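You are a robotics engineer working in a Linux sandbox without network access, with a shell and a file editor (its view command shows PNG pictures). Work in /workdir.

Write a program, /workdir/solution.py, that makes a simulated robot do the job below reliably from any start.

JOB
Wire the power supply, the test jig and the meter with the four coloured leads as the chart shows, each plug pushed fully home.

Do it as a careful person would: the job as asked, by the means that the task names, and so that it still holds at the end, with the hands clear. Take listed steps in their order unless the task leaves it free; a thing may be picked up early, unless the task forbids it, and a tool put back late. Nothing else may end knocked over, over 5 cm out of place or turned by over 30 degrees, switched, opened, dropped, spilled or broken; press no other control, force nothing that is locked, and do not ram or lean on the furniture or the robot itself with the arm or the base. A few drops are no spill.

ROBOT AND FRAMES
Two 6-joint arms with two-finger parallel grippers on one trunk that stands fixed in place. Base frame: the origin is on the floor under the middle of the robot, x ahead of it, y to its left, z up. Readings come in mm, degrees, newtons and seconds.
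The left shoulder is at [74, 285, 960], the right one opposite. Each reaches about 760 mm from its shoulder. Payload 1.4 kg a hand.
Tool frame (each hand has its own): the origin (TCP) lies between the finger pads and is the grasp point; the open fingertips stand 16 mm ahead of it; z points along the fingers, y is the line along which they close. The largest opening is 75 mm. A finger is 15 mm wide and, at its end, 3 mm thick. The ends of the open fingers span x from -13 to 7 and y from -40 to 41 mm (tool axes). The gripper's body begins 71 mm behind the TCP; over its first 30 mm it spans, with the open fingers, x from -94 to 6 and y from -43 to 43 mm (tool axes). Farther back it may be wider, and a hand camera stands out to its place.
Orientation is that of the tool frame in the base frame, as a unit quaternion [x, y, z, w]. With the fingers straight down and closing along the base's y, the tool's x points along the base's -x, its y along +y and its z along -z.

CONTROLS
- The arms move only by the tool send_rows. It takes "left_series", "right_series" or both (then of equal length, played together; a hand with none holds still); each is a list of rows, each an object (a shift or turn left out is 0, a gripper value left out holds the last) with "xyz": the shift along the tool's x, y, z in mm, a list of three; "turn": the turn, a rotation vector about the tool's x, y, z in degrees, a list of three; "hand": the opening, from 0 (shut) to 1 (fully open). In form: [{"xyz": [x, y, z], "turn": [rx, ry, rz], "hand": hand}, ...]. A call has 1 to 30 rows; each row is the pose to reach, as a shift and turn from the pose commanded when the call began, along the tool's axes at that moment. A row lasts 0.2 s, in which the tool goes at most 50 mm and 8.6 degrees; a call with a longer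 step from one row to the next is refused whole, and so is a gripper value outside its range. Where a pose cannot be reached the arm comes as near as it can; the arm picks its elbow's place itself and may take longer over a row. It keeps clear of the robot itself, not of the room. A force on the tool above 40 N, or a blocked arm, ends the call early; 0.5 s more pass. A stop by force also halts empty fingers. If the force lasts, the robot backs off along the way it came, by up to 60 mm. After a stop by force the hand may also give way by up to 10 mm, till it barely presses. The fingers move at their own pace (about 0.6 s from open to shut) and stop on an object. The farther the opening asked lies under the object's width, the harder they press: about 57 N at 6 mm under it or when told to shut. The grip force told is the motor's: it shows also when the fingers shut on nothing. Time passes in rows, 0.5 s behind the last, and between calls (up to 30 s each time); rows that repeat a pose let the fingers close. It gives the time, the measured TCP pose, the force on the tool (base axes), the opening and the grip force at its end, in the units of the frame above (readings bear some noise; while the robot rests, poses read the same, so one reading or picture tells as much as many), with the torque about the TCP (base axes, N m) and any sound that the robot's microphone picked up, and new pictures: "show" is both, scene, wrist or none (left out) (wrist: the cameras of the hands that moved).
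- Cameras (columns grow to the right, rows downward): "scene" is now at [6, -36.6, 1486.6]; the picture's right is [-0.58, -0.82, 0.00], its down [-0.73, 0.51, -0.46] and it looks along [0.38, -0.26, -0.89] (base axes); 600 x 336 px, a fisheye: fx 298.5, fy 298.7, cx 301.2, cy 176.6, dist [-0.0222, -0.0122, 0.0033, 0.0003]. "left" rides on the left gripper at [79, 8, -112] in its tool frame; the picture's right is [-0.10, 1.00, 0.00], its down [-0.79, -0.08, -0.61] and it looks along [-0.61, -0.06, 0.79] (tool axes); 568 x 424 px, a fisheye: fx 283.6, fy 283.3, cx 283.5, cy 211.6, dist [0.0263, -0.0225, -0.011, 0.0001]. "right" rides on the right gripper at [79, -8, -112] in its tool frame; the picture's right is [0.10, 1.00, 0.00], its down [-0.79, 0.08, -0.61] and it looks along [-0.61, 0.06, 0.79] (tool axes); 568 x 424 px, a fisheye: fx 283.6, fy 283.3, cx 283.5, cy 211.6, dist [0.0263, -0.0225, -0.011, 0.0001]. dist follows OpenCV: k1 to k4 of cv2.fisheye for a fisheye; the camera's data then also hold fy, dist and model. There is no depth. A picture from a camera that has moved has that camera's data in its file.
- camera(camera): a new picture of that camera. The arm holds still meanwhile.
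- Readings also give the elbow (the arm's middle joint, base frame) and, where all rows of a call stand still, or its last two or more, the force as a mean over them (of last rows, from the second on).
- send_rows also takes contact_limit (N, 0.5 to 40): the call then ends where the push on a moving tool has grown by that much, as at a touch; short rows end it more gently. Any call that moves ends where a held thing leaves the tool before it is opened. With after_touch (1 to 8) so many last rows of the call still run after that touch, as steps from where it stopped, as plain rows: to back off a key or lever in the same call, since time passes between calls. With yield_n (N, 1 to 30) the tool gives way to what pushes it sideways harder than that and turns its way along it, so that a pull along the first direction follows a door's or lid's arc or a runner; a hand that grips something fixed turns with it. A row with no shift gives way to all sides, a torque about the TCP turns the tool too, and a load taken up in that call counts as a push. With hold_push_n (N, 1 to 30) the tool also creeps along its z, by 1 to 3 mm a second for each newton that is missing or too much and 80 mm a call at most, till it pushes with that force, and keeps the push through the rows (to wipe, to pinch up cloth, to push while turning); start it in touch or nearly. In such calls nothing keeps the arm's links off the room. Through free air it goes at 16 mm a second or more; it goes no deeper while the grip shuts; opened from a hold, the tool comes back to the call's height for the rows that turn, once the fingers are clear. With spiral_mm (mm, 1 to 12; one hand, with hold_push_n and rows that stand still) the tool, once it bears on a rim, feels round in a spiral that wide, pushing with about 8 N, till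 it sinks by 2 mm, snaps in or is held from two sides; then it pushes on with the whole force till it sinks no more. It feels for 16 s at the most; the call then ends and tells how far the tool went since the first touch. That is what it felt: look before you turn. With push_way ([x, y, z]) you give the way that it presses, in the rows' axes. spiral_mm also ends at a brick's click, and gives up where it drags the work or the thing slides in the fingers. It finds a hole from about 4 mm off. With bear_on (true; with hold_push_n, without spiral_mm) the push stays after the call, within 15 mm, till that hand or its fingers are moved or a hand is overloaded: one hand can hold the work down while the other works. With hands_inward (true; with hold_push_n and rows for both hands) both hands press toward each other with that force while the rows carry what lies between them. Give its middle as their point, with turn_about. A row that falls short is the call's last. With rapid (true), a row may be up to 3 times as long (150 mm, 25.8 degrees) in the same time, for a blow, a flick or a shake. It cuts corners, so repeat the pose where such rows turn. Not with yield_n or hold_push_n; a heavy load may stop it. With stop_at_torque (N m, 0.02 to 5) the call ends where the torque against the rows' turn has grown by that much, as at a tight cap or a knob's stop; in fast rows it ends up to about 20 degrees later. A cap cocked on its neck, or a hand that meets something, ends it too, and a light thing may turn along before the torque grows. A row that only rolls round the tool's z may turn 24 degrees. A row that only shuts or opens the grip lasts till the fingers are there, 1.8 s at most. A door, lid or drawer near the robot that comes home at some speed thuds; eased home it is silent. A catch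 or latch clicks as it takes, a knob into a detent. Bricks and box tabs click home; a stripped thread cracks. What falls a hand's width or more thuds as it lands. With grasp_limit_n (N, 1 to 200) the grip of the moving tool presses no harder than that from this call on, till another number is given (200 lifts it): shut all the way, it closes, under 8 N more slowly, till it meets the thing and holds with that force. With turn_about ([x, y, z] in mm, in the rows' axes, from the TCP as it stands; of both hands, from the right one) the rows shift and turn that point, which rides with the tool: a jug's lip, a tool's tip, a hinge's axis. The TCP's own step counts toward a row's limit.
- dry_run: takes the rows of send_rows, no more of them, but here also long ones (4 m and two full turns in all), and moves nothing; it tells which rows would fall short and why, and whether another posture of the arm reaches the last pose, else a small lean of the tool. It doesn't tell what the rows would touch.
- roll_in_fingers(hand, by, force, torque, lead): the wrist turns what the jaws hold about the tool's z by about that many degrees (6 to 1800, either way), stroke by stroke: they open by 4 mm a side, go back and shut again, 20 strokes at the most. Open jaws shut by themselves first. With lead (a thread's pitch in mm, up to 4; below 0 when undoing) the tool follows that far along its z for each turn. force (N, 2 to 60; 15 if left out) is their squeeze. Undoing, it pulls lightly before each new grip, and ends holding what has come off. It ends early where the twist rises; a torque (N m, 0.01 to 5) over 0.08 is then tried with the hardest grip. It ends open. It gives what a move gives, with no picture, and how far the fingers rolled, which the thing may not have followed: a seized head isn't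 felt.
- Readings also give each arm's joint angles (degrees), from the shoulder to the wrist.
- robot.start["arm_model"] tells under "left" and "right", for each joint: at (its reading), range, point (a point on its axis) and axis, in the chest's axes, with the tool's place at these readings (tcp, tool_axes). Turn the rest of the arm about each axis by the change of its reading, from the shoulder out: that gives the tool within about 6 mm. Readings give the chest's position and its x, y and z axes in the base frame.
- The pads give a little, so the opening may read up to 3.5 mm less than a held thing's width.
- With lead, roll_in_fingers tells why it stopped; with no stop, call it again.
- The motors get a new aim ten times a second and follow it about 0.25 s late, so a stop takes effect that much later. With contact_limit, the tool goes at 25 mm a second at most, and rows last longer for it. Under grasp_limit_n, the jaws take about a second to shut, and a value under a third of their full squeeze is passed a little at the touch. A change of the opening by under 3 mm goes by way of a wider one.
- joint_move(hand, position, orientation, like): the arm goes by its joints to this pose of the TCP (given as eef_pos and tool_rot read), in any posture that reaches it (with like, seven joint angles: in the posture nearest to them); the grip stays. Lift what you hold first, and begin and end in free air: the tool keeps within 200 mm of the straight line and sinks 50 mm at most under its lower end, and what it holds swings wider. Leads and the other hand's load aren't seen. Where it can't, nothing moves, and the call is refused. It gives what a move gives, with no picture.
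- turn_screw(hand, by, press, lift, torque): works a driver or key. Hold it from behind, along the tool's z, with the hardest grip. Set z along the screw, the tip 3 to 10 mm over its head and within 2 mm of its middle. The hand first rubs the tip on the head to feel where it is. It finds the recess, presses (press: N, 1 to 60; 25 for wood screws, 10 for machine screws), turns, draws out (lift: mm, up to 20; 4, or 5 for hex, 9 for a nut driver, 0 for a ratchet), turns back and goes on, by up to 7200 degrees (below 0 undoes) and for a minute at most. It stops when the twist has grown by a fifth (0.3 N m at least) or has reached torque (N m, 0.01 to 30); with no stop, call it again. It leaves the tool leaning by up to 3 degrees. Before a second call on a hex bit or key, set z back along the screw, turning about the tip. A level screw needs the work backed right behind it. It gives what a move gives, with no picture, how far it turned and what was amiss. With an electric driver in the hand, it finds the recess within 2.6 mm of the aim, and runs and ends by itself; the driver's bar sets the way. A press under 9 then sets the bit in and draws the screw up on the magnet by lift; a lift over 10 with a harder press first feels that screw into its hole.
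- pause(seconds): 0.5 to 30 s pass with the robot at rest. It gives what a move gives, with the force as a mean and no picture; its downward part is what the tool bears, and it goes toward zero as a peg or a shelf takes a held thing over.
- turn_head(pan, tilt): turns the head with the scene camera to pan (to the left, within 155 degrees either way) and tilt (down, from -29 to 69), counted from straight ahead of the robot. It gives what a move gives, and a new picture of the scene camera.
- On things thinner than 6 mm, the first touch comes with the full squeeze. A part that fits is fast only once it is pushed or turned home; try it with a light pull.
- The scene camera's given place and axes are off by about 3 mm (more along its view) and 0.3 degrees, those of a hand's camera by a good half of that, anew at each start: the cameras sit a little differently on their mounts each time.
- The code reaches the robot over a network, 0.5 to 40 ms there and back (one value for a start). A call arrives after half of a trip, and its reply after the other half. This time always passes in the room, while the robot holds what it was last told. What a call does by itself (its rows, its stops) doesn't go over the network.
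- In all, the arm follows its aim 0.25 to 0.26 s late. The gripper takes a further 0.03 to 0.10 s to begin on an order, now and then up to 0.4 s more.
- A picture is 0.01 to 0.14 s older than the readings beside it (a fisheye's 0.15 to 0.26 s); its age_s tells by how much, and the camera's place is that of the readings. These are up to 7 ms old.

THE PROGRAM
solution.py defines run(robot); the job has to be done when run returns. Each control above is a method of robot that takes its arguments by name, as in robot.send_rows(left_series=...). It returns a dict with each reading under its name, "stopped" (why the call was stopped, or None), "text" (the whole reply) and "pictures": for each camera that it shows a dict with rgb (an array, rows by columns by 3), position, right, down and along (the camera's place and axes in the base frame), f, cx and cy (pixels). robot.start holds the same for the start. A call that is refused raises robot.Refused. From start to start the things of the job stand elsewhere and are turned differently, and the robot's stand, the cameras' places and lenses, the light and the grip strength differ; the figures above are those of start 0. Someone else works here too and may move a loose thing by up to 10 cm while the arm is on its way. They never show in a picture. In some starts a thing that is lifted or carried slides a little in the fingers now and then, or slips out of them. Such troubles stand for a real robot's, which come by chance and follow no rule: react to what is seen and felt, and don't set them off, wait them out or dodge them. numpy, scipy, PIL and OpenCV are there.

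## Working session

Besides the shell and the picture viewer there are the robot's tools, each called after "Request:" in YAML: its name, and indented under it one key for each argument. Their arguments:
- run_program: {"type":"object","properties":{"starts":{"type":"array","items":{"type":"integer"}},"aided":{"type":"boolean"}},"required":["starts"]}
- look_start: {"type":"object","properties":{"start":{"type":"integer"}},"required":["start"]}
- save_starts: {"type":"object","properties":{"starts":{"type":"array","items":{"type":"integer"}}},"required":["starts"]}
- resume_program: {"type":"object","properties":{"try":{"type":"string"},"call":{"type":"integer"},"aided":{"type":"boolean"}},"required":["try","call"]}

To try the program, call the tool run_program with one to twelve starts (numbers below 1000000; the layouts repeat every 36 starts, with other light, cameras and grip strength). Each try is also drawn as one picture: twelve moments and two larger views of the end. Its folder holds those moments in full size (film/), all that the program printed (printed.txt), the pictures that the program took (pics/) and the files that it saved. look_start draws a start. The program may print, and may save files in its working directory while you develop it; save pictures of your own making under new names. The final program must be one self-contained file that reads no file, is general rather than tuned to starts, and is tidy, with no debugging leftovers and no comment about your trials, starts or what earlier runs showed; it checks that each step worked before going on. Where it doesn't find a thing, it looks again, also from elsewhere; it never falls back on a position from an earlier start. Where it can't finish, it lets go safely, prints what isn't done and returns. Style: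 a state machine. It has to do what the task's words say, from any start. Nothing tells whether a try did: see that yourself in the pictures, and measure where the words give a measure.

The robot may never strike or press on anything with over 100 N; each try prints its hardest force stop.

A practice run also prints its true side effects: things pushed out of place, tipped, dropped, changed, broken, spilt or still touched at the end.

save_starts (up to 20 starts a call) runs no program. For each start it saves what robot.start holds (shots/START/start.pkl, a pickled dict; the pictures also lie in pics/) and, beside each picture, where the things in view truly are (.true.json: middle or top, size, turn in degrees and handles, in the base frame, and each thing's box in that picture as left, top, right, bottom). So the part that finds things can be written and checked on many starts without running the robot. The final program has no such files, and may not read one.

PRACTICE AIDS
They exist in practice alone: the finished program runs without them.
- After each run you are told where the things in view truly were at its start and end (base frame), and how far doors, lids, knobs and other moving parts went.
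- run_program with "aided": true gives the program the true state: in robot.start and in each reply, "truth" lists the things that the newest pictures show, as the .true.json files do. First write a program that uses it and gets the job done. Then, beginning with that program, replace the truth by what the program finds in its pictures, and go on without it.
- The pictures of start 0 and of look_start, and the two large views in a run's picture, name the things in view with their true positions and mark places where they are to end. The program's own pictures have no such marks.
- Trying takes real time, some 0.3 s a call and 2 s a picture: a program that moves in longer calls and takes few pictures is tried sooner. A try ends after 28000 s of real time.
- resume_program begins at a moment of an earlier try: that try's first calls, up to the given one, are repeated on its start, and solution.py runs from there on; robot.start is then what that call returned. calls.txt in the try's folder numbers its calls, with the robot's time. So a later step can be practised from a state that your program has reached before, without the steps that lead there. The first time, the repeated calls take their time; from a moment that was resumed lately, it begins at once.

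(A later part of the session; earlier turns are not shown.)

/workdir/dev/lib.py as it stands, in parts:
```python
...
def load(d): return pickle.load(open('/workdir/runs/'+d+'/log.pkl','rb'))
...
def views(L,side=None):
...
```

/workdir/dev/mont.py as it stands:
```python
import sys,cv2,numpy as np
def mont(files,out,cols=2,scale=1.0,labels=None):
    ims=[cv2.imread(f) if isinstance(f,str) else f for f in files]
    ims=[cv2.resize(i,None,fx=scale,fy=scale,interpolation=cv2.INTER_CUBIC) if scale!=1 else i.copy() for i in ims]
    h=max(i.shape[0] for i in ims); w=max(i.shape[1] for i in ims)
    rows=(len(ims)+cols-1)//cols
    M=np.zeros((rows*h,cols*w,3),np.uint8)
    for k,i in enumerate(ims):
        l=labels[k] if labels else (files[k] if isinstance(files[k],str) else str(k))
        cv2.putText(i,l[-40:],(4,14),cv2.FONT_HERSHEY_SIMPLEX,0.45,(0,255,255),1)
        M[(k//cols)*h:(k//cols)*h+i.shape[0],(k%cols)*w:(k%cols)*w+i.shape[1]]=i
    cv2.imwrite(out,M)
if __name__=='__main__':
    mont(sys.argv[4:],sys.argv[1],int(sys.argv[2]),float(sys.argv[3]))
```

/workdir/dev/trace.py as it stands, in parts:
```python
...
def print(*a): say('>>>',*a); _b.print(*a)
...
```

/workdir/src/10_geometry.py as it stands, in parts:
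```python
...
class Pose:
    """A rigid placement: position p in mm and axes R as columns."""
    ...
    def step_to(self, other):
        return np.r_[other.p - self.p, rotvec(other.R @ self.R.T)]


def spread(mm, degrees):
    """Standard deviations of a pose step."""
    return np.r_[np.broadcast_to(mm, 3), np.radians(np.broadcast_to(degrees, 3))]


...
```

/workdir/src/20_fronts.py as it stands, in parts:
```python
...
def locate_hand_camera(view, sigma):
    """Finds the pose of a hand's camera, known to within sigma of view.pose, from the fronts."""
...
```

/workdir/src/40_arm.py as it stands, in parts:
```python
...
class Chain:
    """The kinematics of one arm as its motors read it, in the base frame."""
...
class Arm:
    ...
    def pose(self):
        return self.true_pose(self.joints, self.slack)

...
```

```bash
cd /workdir && cat src/50_job.py
```

```text
# --------------------------------------------------------------------------- the job

WIRING = {"black": ("0 V", "IN -"), "red": ("24 V", "IN +"), "blue": ("C", "COM"), "yellow": ("A", "VOLT")}
ROLL = {"24 V": math.radians(42), "COM": math.radians(42)}    # the hand leans aside from the knobs over these
HOME_GAP = 0.4        # a plug that stands out less than this is home, even if it was not heard to snap in
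LOOSE_GAP = 2.5       # one that stands out more is not home, even if it was
EMPTY_GAP = 10.0
LEAD_SPAN = 270.0     # how far a plug may be set down from the socket that holds its twin
GRIP = Pose((-BODY_LENGTH - 1.5, 0.0, 10.8), tool_axes(0.0, math.radians(48)))    # the tool in the plug's frame
FLAT_GRIP = Pose((-BODY_LENGTH - 3.5, 0.0, 8.5), tool_axes(0.0, math.radians(54)))
PINCH_PLACES = ((-13.0, HALF_WIDTH), (-6.0, HALF_WIDTH), (-20.0, HALF_WIDTH),     # along the plug, and its half width
                (-36.0, 3.5), (-47.0, 2.5), (-58.0, 2.5), (10.0, 2.0))
PINCH_AXES = [(heading, math.radians(lean)) for lean in (10, -12, 28) for heading in (0.0, math.pi)]
BESIDE_PLUG, AROUND_PLUG = lanes(-44, 14, 9.5, 14.5), lanes(-52, 20, 0.5, 22)
HAND = np.array([(x, side * y, z) for side in (-1, 1) for x, y, z in (
    (7, 15, 16), (-13, 15, 10), (-35, 22, -14), (-58, 30, -38), (-99, 30, -50), (-94, 43, -71), (-45, 43, -71),
    (6, 43, -71), (50, 28, -100), (100, 32, -100), (100, 32, -135), (-142, 35, -144), (-10, 35, -210))], float)
SIDESTEPS = (0.0, 0.0, 0.0, 0.8, -0.8, 0.0, 1.5, -1.5)


def mouth_of(socket):
    """The frame of a plug whose body's front stands in the plane of the fronts before this socket."""
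    return Pose(socket_at(socket), rot(ROLL.get(socket, 0.0) * EX))


def raised(pose, height):
    return pose.shifted(height * EZ)


def overheads(point, eye):
    """Tool poses from which a camera at this eye looks down on a point of the bench, the steepest first."""
    for lean, tilt, height in ((-8, 12, 140), (0, 17, 125), (10, 25, 105), (15, 33, 85), (22, 43, 70), (32, 52, 55)):
        axes = tool_axes(0.0, math.radians(lean))
        ahead, _, up = axes @ eye
        yield Pose((point[0] - (height + up) * math.tan(math.radians(tilt)) - ahead, point[1], height), axes)


def pinch_at(along, heading, lean):
    """A steep grip with the fingertips at the bench, in the plug's frame."""
    return Pose((along, 0.0, 7 * abs(math.sin(lean)) - HALF_WIDTH), tool_axes(heading, lean)) @ Pose(-16 * EZ)


def keeps_clear(pose):
    """Whether a hand at this pose stays off the instruments and the things beside them."""
    x, y, z = pose(HAND).T
    beside = np.abs(y) > 400
    return not ((x > np.where(beside, -35, -20)) & (z < np.where(beside, 75, 135))).any()


class State(enum.Enum):
    (START, CALIBRATE, SURVEY, SEARCH, CHOOSE, AIM, SHIFT, GRASP, MEASURE, APPROACH, CATCH, PRESS, WITHDRAW, PUT_DOWN,
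     RELEASE, CHECK, REGRASP, INSPECT, FAULT, FINISH, DONE) = range(21)


class Job:
    """Wires one plug at a time. Each state is a method that does its step, checks it and names the next state."""

    def __init__(self, robot):
        self.link = Link(robot)
        self.bench = None
        self.parked = set()
        self.seated, self.latched, self.stuck = set(), set(), set()
        self.regrasps = collections.Counter()
        self.loose = {}
        self.setbacks = []
        self.rounds = collections.Counter()    # visits of each state in all
        self.tries = collections.Counter()     # and for the plug in hand
        self.colour = self.socket = self.arm = self.plug = self.view = self.mouth = self.held = self.gap = None
        self.allowance = self.seen = np.zeros(3)

    def run(self):
        state = State.START
        while state is not State.DONE:
            try:
                state = self.step(state)
            except (self.link.robot.Refused, np.linalg.LinAlgError) as error:
                print(f"{state.name} failed: {error}")
                state = State.DONE if state is State.FINISH else State.FAULT

    def step(self, state):
        self.rounds[state] += 1
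        self.tries[state] += 1
        return getattr(self, state.name.lower())()

    # ---- helpers

    def open_sockets(self, colour):
        return [name for name in WIRING[colour] if name not in self.seated | self.stuck]

    def setback(self, why):
        print(f"{self.colour} plug for {self.socket}: {why}")
        self.setbacks.append((self.colour, self.plug(BODY_CENTRE)))

    def setbacks_at(self, colour, plug):
        return sum(other == colour and np.linalg.norm(place - plug(BODY_CENTRE)) < 30 for other, place in self.setbacks)

    def arms_by_side(self, point):
        return sorted(self.link.arms, key=lambda arm: -arm.sign * self.bench(point)[1])

    def park(self, arms):
        for arm in arms:
            if arm not in self.parked:
                rest = arm.bench.inv() @ Pose((200.0, arm.sign * 520.0, 1000.0), tool_axes(arm.sign * 0.8, 0.0))
                climb = rest.p[2] - 110 - arm.pose.p[2]
                if climb > 10:
                    arm.go(raised(arm.pose, climb))
                arm.go(rest, speed=200)
                arm.recover()
                self.parked.add(arm)

    def travel(self, arm, pose, **options):
        """Takes an empty hand to a pose by way of the free air above it; the other arm makes room."""
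        self.park(other for other in self.link.arms if other is not arm)
        way = [raised(end, 110 - end.p[2]) for end in (arm.pose, pose) if end.p[2] < 70]
        self.parked.discard(arm)
        done = arm.go(*way, pose, speed=180, **options)
        arm.recover()
        return done

    def look_from(self, arms, poses):
        """Yields each of these arms and its picture from each of the poses that it reaches."""
        for arm in arms:
            for pose in poses(arm):
                if keeps_clear(pose) and arm.reaches([pose]) and self.travel(arm, pose, opening=30):
                    yield arm, arm.look()

    def look_down(self, point, arms):
        return next(self.look_from(arms, lambda arm: overheads(point, arm.mount.p)), (None, None))

    def gap_at(self, socket, arms, enough):
        """How far the plug in a socket stands out, or None if that cannot be seen. A bad result gets a second look."""
        place = socket_at(socket)
        poses = [Pose(place + shift, tool_axes(0.0, math.radians(lean)))
                 for shift, lean in (((-75, 0, 75), 10), ((-85, 0, 50), 20), ((-95, 0, 35), 30))]
        gaps = []
        for _, view in self.look_from(arms, lambda arm: poses):
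            gap = seat_gap(view, socket, ROLL.get(socket, 0.0))
            gaps += [] if gap is None else [gap]
            if len(gaps) == 2 or min(gaps, default=math.inf) < enough:
                break
        return min(gaps, default=None)

    def head_view(self, pan=0.0, tilt=55.0):
        return View(self.link.call("turn_head", pan=pan, tilt=tilt)["pictures"]["scene"])

    def plugs_in(self, view, colour, least):
        return [plug for score, plug in find_plugs(view, colour, self.bench) if score > least]

    def can_serve(self, arm):
        return arm.reaches([self.mouth @ GRIP.shifted((-70.0, 0.0, 50.0)), self.mouth @ GRIP.shifted(20 * EX)])

    def can_take(self, arm, plug, spare=4.0):
        poses = [raised(plug @ GRIP, height) for height in (90, 45, 0)]
        return all(map(keeps_clear, poses)) and arm.reaches(poses, spare)

    def clutter(self, leads, pose, points):
        """How many of these points about a plug's pose are under some lead in the last picture from above."""
        return sample(leads, self.view.project(pose(points))).sum()

    def holding(self):
        return abs(self.arm.told("opening") - 2 * HALF_WIDTH) < 1.5

    def poised(self, tip):
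        """The tool's pose that puts the held pin's tip at this place in the socket's frame."""
        return self.mouth @ Pose(np.asarray(tip) - PIN_TIP) @ self.held.inv()

    def tip(self, tool):
        """Where the held pin's tip is in the socket's frame."""
        return (self.mouth.inv() @ tool @ self.held)(PIN_TIP)

    def lean_on(self, force, advance):
        return self.arm.press(self.held(PIN_TIP), force, advance, self.poised(np.zeros(3)).R)

    def back_off(self):
        """Opens the fingers and draws them away from a plug in its socket."""
        arm = self.arm
        arm.grip(28)
        arm.go(*(arm.pose.shifted(self.mouth.R @ way) for way in ((-20, 0, 14), (-35, 0, 70))), speed=60, free=False)

    # ---- states: getting the bearings

    def start(self):
        self.park(self.link.arms)
        for pan, tilt in ((0, 55), (0, 47), (12, 58), (-12, 58), (0, 64)):
            self.bench = locate_bench(self.head_view(pan, tilt))
            if self.bench is not None:
                for arm in self.link.arms:
                    arm.bench = self.bench
                return State.CALIBRATE
        print("The instruments were not found.")
        return State.FINISH

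    def calibrate(self):
        for arm in self.link.arms:
            fixes = 0
            for x, y, z, heading, lean in ((-150, 200, 130, 0, 30), (-110, 130, 90, 12, 45), (-120, 190, 80, -12, 45),
                                           (-140, 100, 140, 0, 30), (-130, 260, 110, -10, 35), (-130, 60, 90, 0, 40)):
                axes = tool_axes(math.radians(arm.sign * heading), math.radians(lean))
                self.travel(arm, Pose((x, arm.sign * y, z), axes))
                fixes += arm.look().located
                if fixes == 3:
                    break
            if fixes == 0:
                print(f"The {arm.side} hand's camera does not find the instruments.")
                return State.FINISH
        return State.SURVEY

    def survey(self):
        colours = [colour for colour in WIRING if self.open_sockets(colour)]
        if not colours:
            return State.INSPECT
        if self.rounds[State.SURVEY] > 30:
            return State.FINISH
        self.park(self.link.arms)
        view = self.head_view()
        view.pose = self.bench.inv() @ view.told
        self.loose = {}
        for colour in colours:
            plugs = [plug for plug in self.plugs_in(view, colour, 0.28) if self.setbacks_at(colour, plug) < 4]
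            self.loose[colour] = plugs[:len(self.open_sockets(colour))]
        return State.CHOOSE if any(self.loose.values()) else State.SEARCH

    def search(self):
        if self.rounds[State.SEARCH] > 4:
            return State.FINISH
        colours = [colour for colour in WIRING if self.open_sockets(colour)]
        middle = np.mean([SOCKET_Y[name] for colour in colours for name in WIRING[colour]])
        places = [np.array([x, y, 0.0]) for x in (-60, -150, -240) for y in (-480, -290, -100, 100, 290, 480)]
        for place in sorted(places, key=lambda place: abs(place[1] - middle)):
            _, view = self.look_down(place, self.arms_by_side(place))
            if view is not None:
                self.loose = {colour: self.plugs_in(view, colour, 0.42)[:1] for colour in colours}
                if any(self.loose.values()):
                    return State.CHOOSE
        return State.SURVEY

    def choose(self):
        options = []
        for colour, plugs in self.loose.items():
            sockets = self.open_sockets(colour)
            plugs = sorted(plugs, key=lambda plug: -plug.p[1])
            if len(plugs) == 1:
                sockets = sorted(sockets, key=lambda name: abs(SOCKET_Y[name] - plugs[0].p[1]))
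            for plug, socket in zip(plugs, sockets):
                span = max((np.linalg.norm(twin.p - socket_at(socket)) for twin in plugs if twin is not plug), default=0)
                cost = list(WIRING).index(colour) - span / 1000 - 5 * (len(sockets) == 1)
                options.append((cost + 4 * self.setbacks_at(colour, plug), colour, socket, plug))
        _, self.colour, self.socket, self.plug = min(options, key=lambda option: option[0])
        self.mouth = mouth_of(self.socket)
        self.arm = self.arms_by_side((self.plug.p + self.mouth.p) / 2)[0]
        self.tries.clear()
        return State.AIM

    # ---- states: taking a plug

    def aim(self):
        centre = self.plug(BODY_CENTRE)
        arms = sorted(self.link.arms, key=lambda arm: arm is not self.arm)
        arm, self.view = self.look_down(centre, arms) if self.tries[State.AIM] <= 8 else (None, None)
        if arm is None:
            self.setback("not reached")
            return State.SURVEY
        plugs = [plug for plug in self.plugs_in(self.view, self.colour, 0.38)
                 if np.linalg.norm(plug(BODY_CENTRE) - centre) < 70]
        if not plugs:
            self.setback("not where it was seen")
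            return State.SURVEY
        plug, _ = fit_plug([self.view], self.colour, plugs[0], spread((3, 3, 0.7), (3, 3, 6)))
        self.plug = lying(*plug.p[:2], heading_of(plug))
        if np.linalg.norm(self.plug(BODY_CENTRE) - centre) > 30:
            return State.AIM
        covered = self.clutter(lead_map(self.view), self.plug, BESIDE_PLUG) > 14
        if covered and self.tries[State.SHIFT] < 3:
            return State.SHIFT
        for self.arm in arms:
            if self.can_serve(self.arm) and self.can_take(self.arm, self.plug):
                return State.GRASP if self.arm is arm or self.tries[State.AIM] > 5 else State.AIM
        self.arm = arm
        return State.SHIFT

    def shifts(self):
        """Ways to bring the plug to a better place, the best first: where to pinch it, how high to lift, where to."""
        plug, leads, others = self.plug, lead_map(self.view), lead_map(self.view, self.colour)
        covered = self.clutter(leads, plug, BESIDE_PLUG) > 14
        if covered:
            spots = [plug @ Pose((x, y, 0.0)) for x in (-65, -45, -20, 0, 20, 45, 65) for y in (-40, -20, 0, 20, 40)]
        else:
            spots = [lying(x, y, heading) for x in (-60, -85, -110, -135, -160)
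                     for y in plug.p[1] + np.arange(-150, 151, 30) for heading in np.radians(np.arange(-80, 81, 20))]
        anchors = [socket_at(name) for name in WIRING[self.colour] if name not in self.open_sockets(self.colour)]
        limit = max([LEAD_SPAN] + [np.linalg.norm(plug.p - anchor) + 20 for anchor in anchors])
        options = []
        for spot in spots:
            if all(np.linalg.norm(spot.p - anchor) < limit for anchor in anchors) and \
                    on_bench(spot([[25, 0, 0], [-60, 0, 0]]), self.bench).all():
                step = plug.step_to(spot)
                cost = self.clutter(others, spot, AROUND_PLUG) + 0.2 * np.linalg.norm(step[:2]) + 15 * abs(step[5])
                cost += 8 * abs(heading_of(spot)) + 0.5 * max(360 - self.bench(spot.p)[0], 0)
                for along, half in PINCH_PLACES:
                    fingers = lanes(along - 10, along + 10, half + 3, half + 11)
                    risk = 3 * self.clutter(leads, plug, fingers) + 12 * (half < HALF_WIDTH) + 0.1 * abs(along + 13)
                    if covered:
                        risk += sum(self.clutter(others, plug.moved(share * step), fingers) for share in (0.3, 0.6, 1))
                    options.append((cost + risk, along, half, spot))
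        return covered, [option[1:] for option in sorted(options, key=lambda option: option[0])]

    def shift(self):
        covered, options = self.shifts()
        lift = 2.0 if covered else 45.0
        takers = [arm for arm in self.link.arms if self.can_serve(arm)]
        takeable = functools.cache(lambda spot: covered or any(self.can_take(arm, spot, 9.0) for arm in takers))
        pinchable = functools.cache(lambda arm, along, axes: keeps_clear(self.plug @ pinch_at(along, *axes)) and
                                    arm.reaches([raised(self.plug @ pinch_at(along, *axes), up) for up in (70, 0)]))
        arms = sorted(self.link.arms, key=lambda arm: arm is not self.arm)
        for (along, half, spot), arm, axes in itertools.product(options, arms, PINCH_AXES):
            begin, end = self.plug @ pinch_at(along, *axes), spot @ pinch_at(along, *axes)
            if keeps_clear(end) and takeable(spot) and pinchable(arm, along, axes) and \
                    arm.reaches([raised(begin, lift), raised(end, lift), end]):
                break
        else:
            self.setback("out of reach")
            return State.SURVEY
        self.travel(arm, raised(begin, 18), opening=2 * half + 12)
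        arm.lower_to(begin)
        arm.grip(0, rows=6)
        if arm.told("opening") > 1.0:
            arm.go(raised(begin, lift), raised(end, lift), raised(end, 1.0), speed=70, free=False)
            self.plug = spot
        arm.grip(2 * half + 12)
        arm.go(raised(arm.pose, 60), speed=80, free=False)
        return State.AIM

    def grasp(self):
        arm = self.arm
        grip, opening = Pose(-(arm.middle or 0.0) * EY) @ GRIP, 27 if arm.middle is None else 21
        self.travel(arm, raised(self.plug @ grip, 18), opening=opening)
        plug, share = fit_plug([arm.look()], self.colour, self.plug, spread((1.0, 3, 2), (2, 2, 3)), (7, 4, 2))
        if share < 0.4:
            return State.AIM
        self.plug = lying(*plug.p[:2], heading_of(plug))
        arm.lower_to(raised(self.plug @ grip, np.clip(plug.p[2] - HALF_WIDTH, -1.5, 2.5)))
        arm.grip(0, rows=6)
        x, _, z = (GRIP @ arm.pose.inv() @ plug).p
        if not self.holding() or abs(x) > 7 or z < -7:
            self.setback("not caught well")
            arm.grip(opening)
            arm.go(raised(arm.pose, 60), speed=80, free=False)
            return State.AIM if self.tries[State.GRASP] < 2 else State.SURVEY
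        self.held = GRIP.inv() @ Pose((x, arm.middle or 0.0, z))
        arm.go(raised(arm.pose, 60), speed=60, free=False)
        return State.MEASURE

    # ---- states: plugging it in

    def measure(self):
        arm = self.arm
        nose_down = Pose(socket_at(self.socket) + (-100.0, 0.0, 8.0), rot(math.radians(28) * EY))
        stand = nose_down @ Pose(-PIN_TIP) @ self.held.inv()
        if not (self.holding() and arm.go(raised(stand, 15), stand, speed=100) and self.holding()):
            self.setback("slipped")
            return State.PUT_DOWN
        view = arm.look()
        pose, clarity, _ = fit_held(view, self.colour, view.tool @ self.held, np.array([1.5, 1.5, 3.5]))
        self.held = view.tool.inv() @ pose
        arm.middle = self.held.p[1]
        arm.go(self.poised((-35.0, 0.0, 1.5)), speed=80)
        arm.look()
        self.allowance = np.zeros(3)
        return State.APPROACH

    def approach(self):
        arm = self.arm
        if self.tries[State.APPROACH] > 20:
            self.setback("the hole was not found")
            return State.PUT_DOWN
        aim = np.array([-4.5, SIDESTEPS[self.tries[State.CATCH] % len(SIDESTEPS)], 1.5])
        done = arm.go(self.poised(aim + self.allowance - 11 * EX), speed=30, free=False)
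        if not (done and arm.go(self.poised(aim + self.allowance), speed=15) and self.holding()):
            self.setback("slipped")
            return State.PUT_DOWN
        self.seen = self.tip(arm.look().tool)
        miss = self.seen - aim
        if abs(miss[1]) < 0.8 and abs(miss[2]) < 1.6:
            return State.CATCH
        self.allowance = np.clip(self.allowance - 0.5 * miss, -3, 3)
        return State.APPROACH

    def catch(self):
        arm = self.arm
        arm.go(self.poised((6.0, *(self.seen + self.allowance)[1:])), speed=10, free=False)
        if self.holding() and self.tip(arm.pose)[2] > -2.2:
            return State.PRESS
        return State.WITHDRAW

    def press(self):
        snaps = self.link.sounds["snap"]
        for force in (3, 6, 8, 10, 12, 14, 16, 18, 20, 22):
            pushed = self.lean_on(force, 2.0)
            tip = self.tip(self.arm.pose)
            if self.link.sounds["snap"] > snaps:
                self.latched.add(self.socket)
                self.lean_on(10.0, 2.0)
                self.lean_on(2.0, 0.0)
                return State.RELEASE
            if not pushed or tip[2] < -3.5 or (force >= 10 and tip[0] < 6):
                break
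        self.lean_on(0.0, 0.0)
        return State.RELEASE if self.tip(self.arm.pose)[0] > 10 else State.WITHDRAW

    def withdraw(self):
        arm = self.arm
        for force in (-2, -4, -6):
            if self.holding() and self.tip(arm.pose)[0] > 5:
                self.lean_on(force, -2.0)
        if not self.holding() or self.tip(arm.pose)[0] > 7:
            self.lean_on(0.0, 0.0)
            return State.RELEASE
        arm.go(self.poised((-30.0, 0.0, 1.5)), speed=30, free=False)
        if self.tries[State.CATCH] >= len(SIDESTEPS):
            self.setback("the hole was not found")
            return State.PUT_DOWN
        return State.APPROACH if self.tries[State.CATCH] % 2 else State.MEASURE

    def put_down(self):
        arm = self.arm
        if arm.told("opening") > 2:
            x, y, _ = (arm.pose @ self.held).p
            spot = lying(min(x, -80.0), y, 0.0) @ self.held.inv()
            arm.go(raised(spot, SOCKET_HEIGHT), raised(spot, 1.5), speed=60, free=False)
        arm.grip(28)
        arm.go(arm.pose.shifted((-10.0, 0.0, 70.0)), speed=80, free=False)
        return State.SURVEY

    def release(self):
        self.back_off()
        return State.CHECK

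    def check(self):
        latched = self.socket in self.latched
        limit = LOOSE_GAP if latched else HOME_GAP
        self.gap = self.gap_at(self.socket, sorted(self.link.arms, key=lambda arm: arm is not self.arm), limit)
        if latched if self.gap is None else self.gap < limit:
            self.seated.add(self.socket)
            return State.SURVEY
        return State.REGRASP

    def regrasp(self):
        """Takes hold again of a plug that stands in its socket but is not home."""
        arm, out = self.arm, self.gap or 0.0
        if out > LOOSE_GAP:
            self.latched.discard(self.socket)
        if out > EMPTY_GAP:
            self.setback("not in its socket")
            return State.SURVEY
        self.regrasps[self.socket] += 1
        if self.regrasps[self.socket] > 3:
            self.stuck.add(self.socket)
            return State.SURVEY
        self.held = FLAT_GRIP.inv() @ Pose((arm.middle or 0.0) * EY)
        grip = self.poised((PIN_LENGTH + HOME - out, 0.0, 0.0))
        self.travel(arm, grip.shifted(self.mouth.R @ (-30, 0, 25)), opening=28)
        arm.look()
        arm.go(grip.shifted(self.mouth.R @ (-10, 0, 8)), grip, speed=25, free=False)
        arm.grip(0, rows=6)
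        return State.PRESS if arm.told("opening") > 9 else State.RELEASE

    # ---- states: ending

    def inspect(self):
        """Looks at every plug once more, and closely if one was heard to come out."""
        doubtful = self.link.sounds["snap"] - self.link.sounds["pop"] < len(self.seated)
        for colour, sockets in WIRING.items():
            for socket in filter(self.seated.__contains__, sockets):
                arms = self.arms_by_side(socket_at(socket))
                limit = HOME_GAP if doubtful and not self.regrasps[socket] else LOOSE_GAP
                self.gap = self.gap_at(socket, arms, limit)
                if self.gap is not None and self.gap > limit:
                    self.seated.remove(socket)
                    self.colour, self.socket, self.mouth, self.arm = colour, socket, mouth_of(socket), arms[0]
                    self.tries.clear()
                    return State.REGRASP
        return State.FINISH

    def fault(self):
        if self.bench is None or self.rounds[State.FAULT] > 4:
            return State.FINISH
        return State.PUT_DOWN if self.held is not None and self.holding() else State.SURVEY

    def finish(self):
        for colour, sockets in WIRING.items():
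            for socket in sockets:
                if socket not in self.seated:
                    print(f"Not done: the {colour} lead is not home in {socket}.")
        for arm in self.link.arms:
            if arm.told("opening") < 20:
                arm.grip(28)
        self.park(self.link.arms)
        return State.DONE


def run(robot):
    Job(robot).run()
```

```bash
cd /workdir && cat dev/mk.sh dev/trace.py dev/sum.py dev/seg.sh dev/show.py dev/lib.py dev/ed.py; ls runs | tail -8; df -h . | tail -1
```

```text
#!/bin/bash
cd /workdir; cat src/[0-9]*.py dev/hook.py "$@" > solution.py; python3 -m py_compile solution.py
import time as _time, traceback as _tb, builtins as _b
_out=open('trace.txt','w')
def say(*a): _b.print(*a,file=_out,flush=True)
def print(*a): say('>>>',*a); _b.print(*a)
_J=[None]
def _f(x,n=1): return '['+' '.join('%.*f'%(n,v) for v in np.ravel(x))+']'
def _truth(job):
    for n,k,r in LOG[::-1]:
        if r.get('truth'): return r['truth']
    return []
_step=Job.step
def _step2(self,state):
    _J[0]=self; i0=len(LOG); t0=_time.process_time()
    say('==',state.name,self.colour,self.socket,self.arm and self.arm.side,'i',i0)
    nxt=_step(self,state)
    for i in range(i0,len(LOG)):
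        n,k,r=LOG[i]; r['job']=dict(state=state.name,colour=self.colour,socket=self.socket,held=self.held and (self.held.p,self.held.R),plug=self.plug and (self.plug.p,self.plug.R))
        if n in('send_rows','joint_move'):
            ex=[l[:150] for l in r['text'].split('\n') if not l.startswith(('left_','right_','chest','head','t:','stops so','left joints','right joints','heard: snap'))]
            if ex: say('   !',i,ex)
    a=self.arm
    if state.name=='SURVEY': say('   loose',{c:[_f(np.r_[p.p[:2],math.degrees(heading_of(p))],0) for p in ps] for c,ps in self.loose.items()})
    if state.name=='AIM' and self.view is not None: say('   clutter %.0f'%self.clutter(lead_map(self.view),self.plug,BESIDE_PLUG),'lean %.0f'%math.degrees(math.asin(self.view.tool.R[0,2])))
    if state.name=='SHIFT': say('   shifted to',_f(np.r_[self.plug.p[:2],math.degrees(heading_of(self.plug))],0))
    if state.name=='START': say('   bench',self.bench and self.bench.p)
    if state.name in('APPROACH','CATCH','PRESS'): say('   tip',_f(self.tip(a.pose)),'seen',_f(getattr(self,'seen',0)),'open',a.told('opening'))
    if state.name=='GRASP' and self.held: say('   held',_f((GRIP@self.held).p),'open',a.told('opening'))
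    return nxt
Job.step=_step2
_fp=fit_plug
def fit_plug(vs,c,P,*a,**k):
    Q,s=_fp(vs,c,P,*a,**k); d=P.inv()@Q
    say('   fit_plug',c,_f(Q.p),'hd %.0f'%math.degrees(heading_of(Q)),'d',_f(d.p),_f(np.degrees(rotvec(d.R))),'share %.2f'%s,'loc',vs[0].located); note(P=(Q.p,Q.R),c=c); return Q,s
_fh=fit_held
def fit_held(v,c,P,*a,**k):
    o=_fh(v,c,P,*a,**k); d=P.inv()@o[0]
    say('   fit_held',c,'tip',_f(d(PIN_TIP)-PIN_TIP),'pitch %.1f'%np.degrees(rotvec(d.R))[1],_f(o[1],2),_f(o[2]),'loc',v.located); note(P=(o[0].p,o[0].R),c=c); return o
_fps=find_plugs
def find_plugs(v,c,b):
    o=_fps(v,c,b); say('   find',c,' '.join('%.2f'%s+_f(np.r_[p.p[:2],math.degrees(heading_of(p))],0) for s,p in o[:5])); return o
_press=Arm.press
def _press2(self,p,F,*a):
    ok=_press(self,p,F,*a); say('     F',F,ok,_f(_J[0].tip(self.pose)),self.link.reply.get('heard','')); return ok
Arm.press=_press2
_look3=Arm.look
def _look4(self,*a,**k):
    before=self.pose; v=_look3(self,*a,**k); j=_J[0]
    say('     look',len(LOG)-1,v.located,_f(before.step_to(v.tool)*[1,1,1,57.3,57.3,57.3]),('tip '+_f(j.tip(v.tool))) if j.held and j.mouth and j.holding() else ''); return v
Arm.look=_look4
_sg=seat_gap
def seat_gap(v,s,r):
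    g=_sg(v,s,r); say('   gap',s,g if g is None else round(float(g),1),v.located); note(socket=s); return g
_lt=Arm.lower_to
def _lt2(self,goal,*a,**k):
    i=len(LOG); ok=_lt(self,goal,*a,**k); say('   lower',ok,len(LOG)-i,_f(self.pose.p-goal.p)); return ok
Arm.lower_to=_lt2
def run(robot):
    try: Job(robot).run()
    except Exception: say(_tb.format_exc()); raise
    finally: savelog()
import sys,glob,re
AB=dict(START='',CALIBRATE='',SURVEY='\n    ',SEARCH='SEARCH ',CHOOSE='',AIM='a',GRASP='g',SHIFT=' SHIFT ',MEASURE='m',APPROACH='p',CATCH='c',PRESS='P',RELEASE='r',CHECK='k',REGRASP=' REGRASP ',PUT_DOWN=' PUTDOWN ',WITHDRAW='W',INSPECT=' I',FINISH=' F')
for d in sorted(sum((glob.glob(f'/workdir/runs/{a}*') for a in sys.argv[1:]),[]),key=lambda d:(d.split('_start')[0],int(d.split('_start')[1]))):
    try: T=open(d+'/trace.txt').read().split('\n')
    except FileNotFoundError: print(d,'no trace'); continue
    out=''; prev=None
    for l in T:
        if l.startswith('=='):
            w=l.split(); s=w[1]
            if prev=='CHOOSE': out+='%s>%s(%s)@%s '%(w[2][:3],''.join(w[3:-3]),w[-3][0],w[-1])
            out+=AB.get(s,' '+s+' '); prev=s
        elif l.startswith('>>>'): out+=' «'+l[4:].split(': ')[-1]+'» '
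        elif l.startswith('   !') and 'joints allow' not in l: out+=' !'+re.sub(r"[\[\]'\"]",'',l[5:70])+' '
        elif 'Traceback' in l: out+=' CRASH '+T[-3]
        elif l.startswith('     look') and 'False' in l: out+='?'
    print(d.split('/')[-1],' | '.join(x.strip() for x in out.split('\n') if x.strip()))
#!/bin/bash
# seg.sh run from to : trace lines between call indices
awk -v a=$2 -v b=$3 '/^==/{i=$NF} i>=a && i<b' /workdir/runs/$1/trace.txt | cut -c1-${4:-200}
exec(open('/workdir/dev/lib.py').read())
# show.py run i1 i2 ... : nearest picture at/after each call index
L=load(sys.argv[1]); ims=[]
for a in sys.argv[2:]:
    for i in range(int(a),len(L)):
        ps=L[i][2].get('pictures') or {}
        if ps:
            cam,p=list(ps.items())[0]; im=np.asarray(p['rgb'])
            if cam=='scene': im=cv2.resize(im[110:300,120:480],None,fx=568/360,fy=568/360,interpolation=cv2.INTER_CUBIC); im=np.vstack([im,np.zeros((424-len(im),568,3),np.uint8)])
            else: im=im[::-1,::-1]
            im=bgr(im); cv2.putText(im,'%d %s'%(i,L[i][2].get('job',{}).get('state','')),(5,18),0,0.6,(0,255,255),2); ims.append(im); break
n=min(3,len(ims)) if len(ims)!=4 else 2
while len(ims)%n: ims.append(np.zeros_like(ims[0]))
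cv2.imwrite('/workdir/v/a.png',np.vstack([np.hstack(ims[k:k+n]) for k in range(0,len(ims),n)]))
import glob,pickle,sys,time
sys.path.insert(0,'/workdir/dev')
for _f in sorted(glob.glob('/workdir/src/[0-9]*.py')): exec(compile(open(_f).read(),_f,'exec'))
from mont import mont
np.set_printoptions(precision=2,suppress=True,linewidth=200)
def load(d): return pickle.load(open('/workdir/runs/'+d+'/log.pkl','rb'))
def pics(log,cam): return [r['pictures'][cam] for n,k,r in log if cam in r.get('pictures',{})]
def bgr(i): return np.ascontiguousarray(np.clip(i,0,255).astype(np.uint8)[...,::-1])
def views(L,side=None):
    out=[]
    for i,(n,k,r) in enumerate(L):
        if 'view' in r and (side is None or k['camera']==side):
            v=View(r['pictures'][k['camera']],Pose(*r['view'][:2])); v.located=r['view'][2]; v.state=r['state']; v.side=k['camera']; v.i=i; v.note=r.get('note',{}); v.truth=r.get('truth')
            v.mount=Pose(*r['state'][v.side]['mount']); v.tool=v.pose@v.mount.inv(); out.append(v)
            v.opening=[x for _,_,x in L[:i+1] if v.side+'_opening' in x][-1][v.side+'_opening']
            for sd in (-1,1): v.block(v.tool((FINGER+v.opening/2*EY)*[1,sd,1]))
    return out
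def crop(v,c,w,h,z,marks=(),lines=(),flip=True):
    x0,y0=int(round(c[0]-w/2)),int(round(c[1]-h/2))
    A=np.array([[z,0,-x0*z+z/2-.5],[0,z,-y0*z+z/2-.5]],float)
    im=bgr(cv2.warpAffine(v.rgb,A,(int(w*z),int(h*z)),flags=cv2.INTER_CUBIC))
    T=lambda p:tuple(int(round(a*8)) for a in A@[p[0],p[1],1])
    for pts,col in marks:
        for p in np.reshape(pts,(-1,2)): cv2.circle(im,T(p),14,col,-1,cv2.LINE_AA,3)
    for pts,col in lines:
        for a,b in zip(pts[:-1],pts[1:]): cv2.line(im,T(a),T(b),col,1,cv2.LINE_AA,3)
    return im[::-1,::-1].copy() if flip else im
def grid_img(v,frame,a,b,ra,rb,res,step=10,gamma=1.0):
    """plane through frame.p with axes a (right), b (up) in frame coordinates"""
    A=frame.R@a; Bv=frame.R@b
    o=frame.p+A*ra[0]+Bv*rb[1]; size=(int((ra[1]-ra[0])/res),int((rb[1]-rb[0])/res))
    im=v.flatten(v.rgb,o,A*res,-Bv*res,size)[0]; im=bgr(255*(im/255)**gamma)
    for x in range(int(math.ceil(ra[0]/step))*step,int(ra[1]),step):
        cv2.putText(im,str(x),(int((x-ra[0])/res)-8,size[1]-4),0,0.35,(0,0,255),1)
        for y in range(int(math.ceil(rb[0]/step))*step,int(rb[1]),step):
            cv2.circle(im,(int(round((x-ra[0])/res)),int(round((rb[1]-y)/res))),1,(0,255,0) if x==0 or y==0 else (0,0,255),-1)
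    for y in range(int(math.ceil(rb[0]/step))*step,int(rb[1]),step): cv2.putText(im,str(y),(0,int((rb[1]-y)/res)+4),0,0.35,(0,0,255),1)
    return im
def plug_crop(v,c,P,w=100,h=70,z=4,maps=False):
    pts,tg,ow=outline(P.inv()(v.pose.p))
    u=v
    if maps:
        import copy; u=copy.copy(v); u.rgb=np.repeat(colour_maps(v)[c][...,None],3,2)*170+30
    return crop(u,v.project(P(BODY_CENTRE)),w,h,z,[(v.project(P(pts)),(0,255,0)),(v.project(P(PIN_TIP)),(255,0,255))])
class F:
    def __init__(s,n): s.n='/workdir/'+n; s.s=open(s.n).read()
    def __enter__(s): return s
    def __exit__(s,t,*a):
        if t is None: open(s.n,'w').write(s.s)
    def rep(s,a,b):
        assert s.s.count(a)==1,(s.s.count(a),a); s.s=s.s.replace(a,b)
    def between(s,a,b,new):
        i=s.s.index(a); j=s.s.index(b,i); s.s=s.s[:i]+new+s.s[j:]
021_start0
021_start3
021_start6
022_start3
023_start3
024_start0
024_start3
025_start3
/dev/vda        252G  3.2G   78G   4% /
```

```bash
cd /workdir && python3 dev/sum.py 024 025; cat dev/hook.py; dev/seg.sh 024_start0 110 150
```

```text
024_start0 bla>IN-(l)@21 agmppcPrk | bla>0V(l)@61 a SHIFT agmpppcPrk | red>24V(l)@121 a?aa SHIFT agmppppcPrk | red>IN+(r)@184 agmpppcPr !218 right hand out of reach, approached as far as the arm can:  k | blu>COM(r)@227 agmpcPWppcPrk | blu>C(r)@274 agmpppcPrk | yel>A(r)@317 agmppcPrk | yel>VOLT(r)@355 ag?mpcPrk | I F
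024_start3 bla>0V(l)@21 agmpppcPrk | bla>IN-(l)@61 agmppcPrk | red>24V(l)@102 agmpcPrk | red>IN+(l)@139 agmppcPrk | blu>COM(r)@176 agmpppcPrk | blu>C(r)@216 a SHIFT a SHIFT agmpcPrk | yel>A(r)@279 a SHIFT ag «not caught well»  !299 stopped in row 12 (right hand): the force on the tool passe  !302 right hand out of reach, approached as far as the arm can:   !303 right hand out of reach, approached as far as the arm can:   !304 right hand out of reach, approached as far as the arm can:   !305 right hand out of reach, approached as far as the arm can:   !306 right hand out of reach, approached as far as the arm can:   !307 right hand out of reach, approached as far as the arm can:   !308 right hand out of reach, approached as far as the arm can:  ag «not caught well»  !318 stopped in row 12 (right hand): the force on the tool passe  !321 right hand out of reach, approached as far as the arm can:   !322 right hand out of reach, approached as far as the arm can:   !323 right hand out of reach, approached as far as the arm can:   !324 right hand out of reach, approached as far as the arm can:   !325 right hand out of reach, approached as far as the arm can:   !326 right hand out of reach, approached as far as the arm can:   !327 right hand out of reach, approached as far as the arm can: | yel>VOLT(r)@334 agmppcPrk | yel>A(r)@374 a SHIFT a SHIFT a SHIFT agmppcPrk | I F
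/workdir/runs/025_start3 no trace
import pickle
LOG=[]
_call=Link.call
def _logged(self,name,**kw):
    r=_call(self,name,**kw)
    d=dict(r)
    d['state']={a.side:dict(q=a.joints.copy(),pose=(a.pose.p,a.pose.R),errors=a.errors.copy(),band=a.friction.band.copy(),bias=a.friction.bias.copy(),bench=(a.bench.p,a.bench.R),mount=(a.mount.p,a.mount.R)) for a in self.arms}
    if not LOG: LOG.append(('start',{},self.robot.start))
    LOG.append((name,kw,d)); return r
_send=Arm.send
def _send2(self,*a,**k):
    ok=_send(self,*a,**k); LOG[-1][2]['lag']=(self.side,self.lag,ok); return ok
Arm.send=_send2
Link.call=_logged
_look=Arm.look
def _look2(self,*a,**k):
    v=_look(self,*a,**k); LOG[-1][2]['view']=(v.pose.p,v.pose.R,v.located); return v
Arm.look=_look2
def note(**k): LOG[-1][2].setdefault('note',{}).update(k)
def savelog(): pickle.dump(LOG,open('log.pkl','wb'))
np.set_printoptions(precision=2,suppress=True,linewidth=200)
def begin(robot):
    link=Link(robot)
    for a in link.arms: a.go(Pose([200,a.sign*520,1000],tool_axes(a.sign*0.8,0)),speed=200)
    v=View(link.call('turn_head',pan=0,tilt=55)['pictures']['scene']); B=locate_bench(v)
    for a in link.arms: a.bench=B
    return link,B
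== RELEASE black 0 V left i 113
== CHECK black 0 V left i 115
     look 117 True [-0.5 -0.4 -0.7 0.1 0.4 -0.0] 
   gap 0 V -0.8 True
== SURVEY black 0 V left i 118
   find red 0.53[-140 -94 -8] 0.49[-120 55 -8] 0.22[-297 -64 -67] 0.20[-314 -18 112] 0.17[-303 35 82]
   find blue 0.56[-38 -151 23] 0.53[-106 -18 23] 0.18[-204 -202 -53] 0.16[-247 -90 90] 0.15[-237 -78 -150]
   find yellow 0.48[-138 -403 -22] 0.46[-73 -267 -22]
   loose {'red': ['[-140 -94 -8]', '[-120 55 -8]'], 'blue': ['[-38 -151 23]', '[-106 -18 23]'], 'yellow': ['[-138 -403 -22]', '[-73 -267 -22]']}
== CHOOSE black 0 V left i 121
== AIM red 24 V left i 121
     look 123 False [0.0 0.0 -0.0 0.0 -0.0 -0.0] 
   find red 0.65[-94 37 -8] 0.53[-111 -129 -8] 0.27[-237 55 180] 0.25[-153 50 -8] 0.24[-189 -107 7]
   fit_plug red [-93.0 38.2 6.6] hd -6 d [1.0 1.0 0.5] [8.1 0.2 1.8] share 0.81 loc False
   clutter 24 lean 1
== AIM red 24 V left i 124
     look 126 True [-2.0 1.7 -3.0 0.1 0.5 -0.1] 
   find red 0.78[-119 57 -8] 0.76[-140 -95 -8] 0.25[-187 70 165]
   fit_plug red [-119.1 55.6 6.7] hd -8 d [0.1 -1.0 0.6] [-2.8 0.9 -0.1] share 0.98 loc True
   clutter 0 lean 9
== AIM red 24 V left i 127
     look 129 True [0.1 0.2 -0.7 0.0 0.2 -0.0] 
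   find red 0.79[-119 55 -8] 0.74[-138 -93 -8] 0.25[-190 61 -15] 0.23[-241 -93 -22] 0.23[-201 -74 15]
   fit_plug red [-119.7 55.8 7.1] hd -7 d [-0.8 0.6 0.9] [0.0 2.8 0.5] share 0.93 loc True
   clutter 26 lean 10
== SHIFT red 24 V left i 130
   lower True 1 [-0.7 -0.9 1.8]
   shifted to [-125 16 -7]
== AIM red 24 V left i 140
     look 142 True [0.0 -0.0 0.6 -0.1 0.0 -0.1] 
   find red 0.77[-122 14 -15] 0.72[-138 -93 -8] 0.25[-207 46 150] 0.23[-203 -75 15]
   fit_plug red [-123.0 15.4 6.3] hd -14 d [-0.9 1.2 0.2] [-1.1 0.1 1.2] share 0.98 loc True
   clutter 0 lean 10
== GRASP red 24 V left i 145
     look 146 True [2.5 0.2 2.7 -0.1 -0.5 0.1] 
   fit_plug red [-123.2 15.7 6.6] hd -13 d [-0.4 0.3 0.5] [-0.2 -1.0 0.7] share 1.00 loc True
   lower True 1 [0.2 0.5 0.5]
   held [-0.1 0.5 -0.4] open 11.7
```

```bash
cd /workdir && cat > dev/t_123.py <<'E'
exec(open('/workdir/dev/lib.py').read())
L=load('024_start0')
V={v.i:v for v in views(L)}
for i in V:
    v=V[i]
    if v.located: continue
    print(i,L[i][2]['job']['state'],'age',L[i][2]['pictures'][v.side].get('age_s'),L[i][2]['t'],L[i-1][2].get('t'),L[i-2][2].get('t'))
    f=locate_hand_camera(v,spread(15,5))
    print(f and (v.pose.step_to(f.pose)*[1,1,1,57.3,57.3,57.3],f.ring_points,f.other_points))
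    print(np.degrees(v.state[v.side]['q']))
    print('told vs reading', L[i][2].keys())
E
python3 dev/t_123.py; python3 dev/show.py 024_start0 123 126
```

```text
Traceback (most recent call last):
  File "/workdir/dev/t_123.py", line 7, in <module>
    print(i,L[i][2]['job']['state'],'age',L[i][2]['pictures'][v.side].get('age_s'),L[i][2]['t'],L[i-1][2].get('t'),L[i-2][2].get('t'))
                                                                                   ~~~~~~~^^^^^
KeyError: 't'
```

View /workdir/v/a.png

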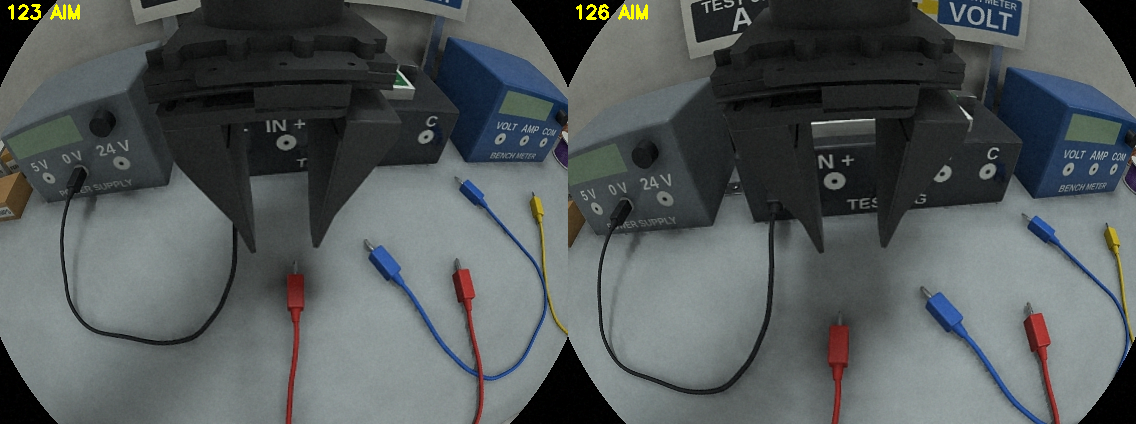

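```bash
cd /workdir && cat > dev/t_123.py <<'E'
exec(open('/workdir/dev/lib.py').read())
L=load('024_start0')
V={v.i:v for v in views(L)}
for i in V:
    v=V[i]
    if v.located: continue
    print(i,L[i][2]['job']['state'],'age',L[i][2]['pictures'][v.side].get('age_s'),[L[k][2].get('t') for k in (i-2,i-1,i,i+1)])
    f=locate_hand_camera(v,spread(15,5))
    print(f and (v.pose.step_to(f.pose)*[1,1,1,57.3,57.3,57.3],f.ring_points,f.other_points))
    print(np.degrees(v.state[v.side]['q']))
    print(L[i][2].keys())
    for k in (i-1,i):
        print(L[k][0],L[k][2]['text'][:900])
    rd=Pose(L[i-1][2][v.side+'_eef_pos'],Rotation.from_quat(L[i-1][2][v.side+'_tool_rot']).as_matrix())
    print('told vs reading',(rd@v.mount).step_to(v.told)*[1,1,1,57.3,57.3,57.3])
E
python3 dev/t_123.py
```

```text
123 AIM age 0.186 [None, 233.1, None, None]
(array([ -5.42,   6.77, -12.78,   2.51,   3.2 ,  -0.  ]), 120, 117)
[41.86 65.66 29.68 79.78 88.5  41.6 ]
dict_keys(['stopped', 'text', 'taken', 'truth', 'pictures', 'state', 'view', 'note', 'job'])
send_rows t: 233.1
left_eef_pos: [408.3, -57.1, 864.4]
left_tool_rot: [0.003, 0.999, -0.038, 0.023]
left_ft_force: [-10.0, 10.8, -2.5]
left_mean force: [-10.57, 10.27, -1.91]
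left_ft_torque: [-0.16, -0.25, 0.05]
left_opening: 29.7
left_gripper_force: 0.1
left_joint angles: [41.8, 65.6, 0.0, 29.9, 79.7, 88.4, 41.6]
left_elbow: [253.8, 125.9, 1069.0]
right_eef_pos: [193.0, -524.7, 1004.9]
right_tool_rot: [0.381, 0.924, -0.002, -0.034]
right_ft_force: [0.5, 0.9, -1.3]
right_mean force: [-0.4, 0.95, 0.03]
right_ft_torque: [-0.02, -0.09, 0.01]
right_opening: 75.0
right_gripper_force: 0.0
right_joint angles: [-56.0, 10.0, 0.0, 88.8, 84.4, 92.4, -11.1]
right_elbow: [96.9, -354.0, 1220.0]
left joints allow a turn about the tool's z of: [10.0, -70.0]
chest position: [0.1, 0.1, 960.1]
chest axes: [[1.0, 0.0, 0.0], [0.0, 1.0, 0.0], [0.0, 0.0, 1.0]]
head pan, tilt: [0.1, 54.9]
camera taken
told vs reading [ 0.07  0.53 -0.01 -0.11  0.1  -0.01]
361 GRASP age 0.187 [None, 624.7, None, 627.0]
None
[ -5.61  33.79 119.17  14.99 137.18  67.89]
dict_keys(['stopped', 'text', 'taken', 'truth', 'pictures', 'state', 'view', 'note', 'job'])
send_rows t: 624.7
left_eef_pos: [187.3, 531.3, 1003.5]
left_tool_rot: [-0.389, 0.921, 0.02, 0.015]
left_ft_force: [0.5, 0.6, -0.7]
left_mean force: [0.27, 0.27, -0.43]
left_ft_torque: [0.01, -0.06, 0.04]
left_opening: 29.7
left_gripper_force: 0.0
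left_joint angles: [-58.5, 5.2, 0.0, 93.5, 78.5, 90.9, -12.7]
left_elbow: [83.1, 337.0, 1222.8]
right_eef_pos: [409.6, -429.1, 772.9]
right_tool_rot: [0.579, 0.705, -0.291, 0.288]
right_ft_force: [0.3, -1.2, 3.6]
right_mean force: [0.02, -0.91, 3.53]
right_ft_torque: [0.14, 0.16, 0.07]
right_opening: 20.7
right_gripper_force: 0.1
right_joint angles: [-5.6, 33.8, 0.0, 119.2, 15.1, 137.2, 68.0]
right_elbow: [226.0, -315.9, 1179.0]
right joints allow a turn about the tool's z of: [40.0, -200.0]
chest position: [0.1, 0.1, 960.1]
chest axes: [[1.0, 0.0, 0.0], [0.0, 1.0, 0.0], [0.0, 0.0, 1.0]]
head pan, tilt: [0.1, 54.9]
camera taken
told vs reading [-0.52 -0.27  0.21 -0.08 -0.    0.02]
```

```bash
cd /workdir && cat > dev/t_elb.py <<'E'
exec(open('/workdir/dev/lib.py').read())
import os,re
for d in sorted(os.listdir('runs')):
    if d<'018' or not os.path.exists(f'runs/{d}/log.pkl') or not os.path.exists(f'runs/{d}/trace.txt'): continue
    L=load(d); T=open(f'runs/{d}/trace.txt').read()
    for m in re.finditer(r'look (\d+) (\w+) (\[[^\]]*\])',T):
        i=int(m[1]); s=L[i][1]['camera']; q=np.degrees(L[i][2]['state'][s]['q'])
        if q[2]<50: print(d,i,m[2],m[3],q.round(0))
print(np.degrees(Chain(L[0][2],'left').limits))
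E
python3 dev/t_elb.py
```

```text
019_start1 172 True [-0.0 0.4 -0.4 0.0 0.2 0.0] [29. 57. 44. 76. 92. 30.]
019_start1 297 True [-4.0 -3.5 -4.2 -0.4 1.1 -0.1] [35. 73. 22. 78. 92. 37.]
020_start0 60 False [0.0 0.0 -0.0 -0.0 0.0 0.0] [35. 64. 32. 77. 92. 35.]
020_start0 337 True [0.8 -0.6 -1.3 -0.1 0.4 0.0] [30. 59. 41. 77. 94. 27.]
020_start2 175 True [0.7 0.2 -0.3 -0.0 0.2 0.0] [29. 58. 44. 73. 91. 29.]
020_start2 324 True [-3.0 -2.4 -3.0 -0.2 0.8 -0.1] [35. 66. 27. 80. 92. 33.]
020_start4 53 True [-4.5 3.0 -4.2 0.6 0.8 0.1] [35. 61. 36. 74. 91. 35.]
020_start5 163 True [0.5 0.1 -0.1 -0.0 0.2 0.0] [30. 58. 45. 74. 93. 29.]
020_start5 296 False [0.0 0.0 -0.0 -0.0 0.0 0.0] [34. 72. 21. 83. 94. 33.]
024_start0 57 True [-1.0 -0.0 -0.2 0.2 0.4 -0.0] [36. 55. 50. 64. 95. 36.]
024_start0 123 False [0.0 0.0 -0.0 0.0 -0.0 -0.0] [42. 66. 30. 80. 89. 42.]
024_start0 126 True [-2.0 1.7 -3.0 0.1 0.5 -0.1] [44. 64. 37. 69. 95. 43.]
024_start0 142 True [0.0 -0.0 0.6 -0.1 0.0 -0.1] [48. 61. 41. 67. 96. 47.]
024_start0 223 True [-1.8 -0.2 -2.9 -0.2 0.7 0.0] [30. 57. 43. 74. 96. 27.]
024_start0 399 True [0.2 0.2 -0.1 -0.0 0.2 -0.1] [37. 55. 50. 64. 95. 36.]
024_start3 63 True [1.0 0.1 -0.5 -0.3 0.2 0.1] [24. 57. 45. 76. 91. 21.]
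024_start3 218 True [-1.1 -0.5 -1.1 -0.1 0.2 -0.0] [33. 56. 47. 79. 90. 30.]
024_start3 449 True [-1.1 -0.5 -0.2 -0.1 0.3 -0.1] [36. 62. 37. 75. 96. 33.]
024_start3 478 True [0.4 -0.5 -0.1 -0.1 0.1 0.1] [37. 59. 43. 69. 97. 34.]
[[-148.  173.]
 [ -88.  118.]
 [   2.  175.]
 [ -88.   88.]
 [   2.  178.]
 [-118.  118.]]
```

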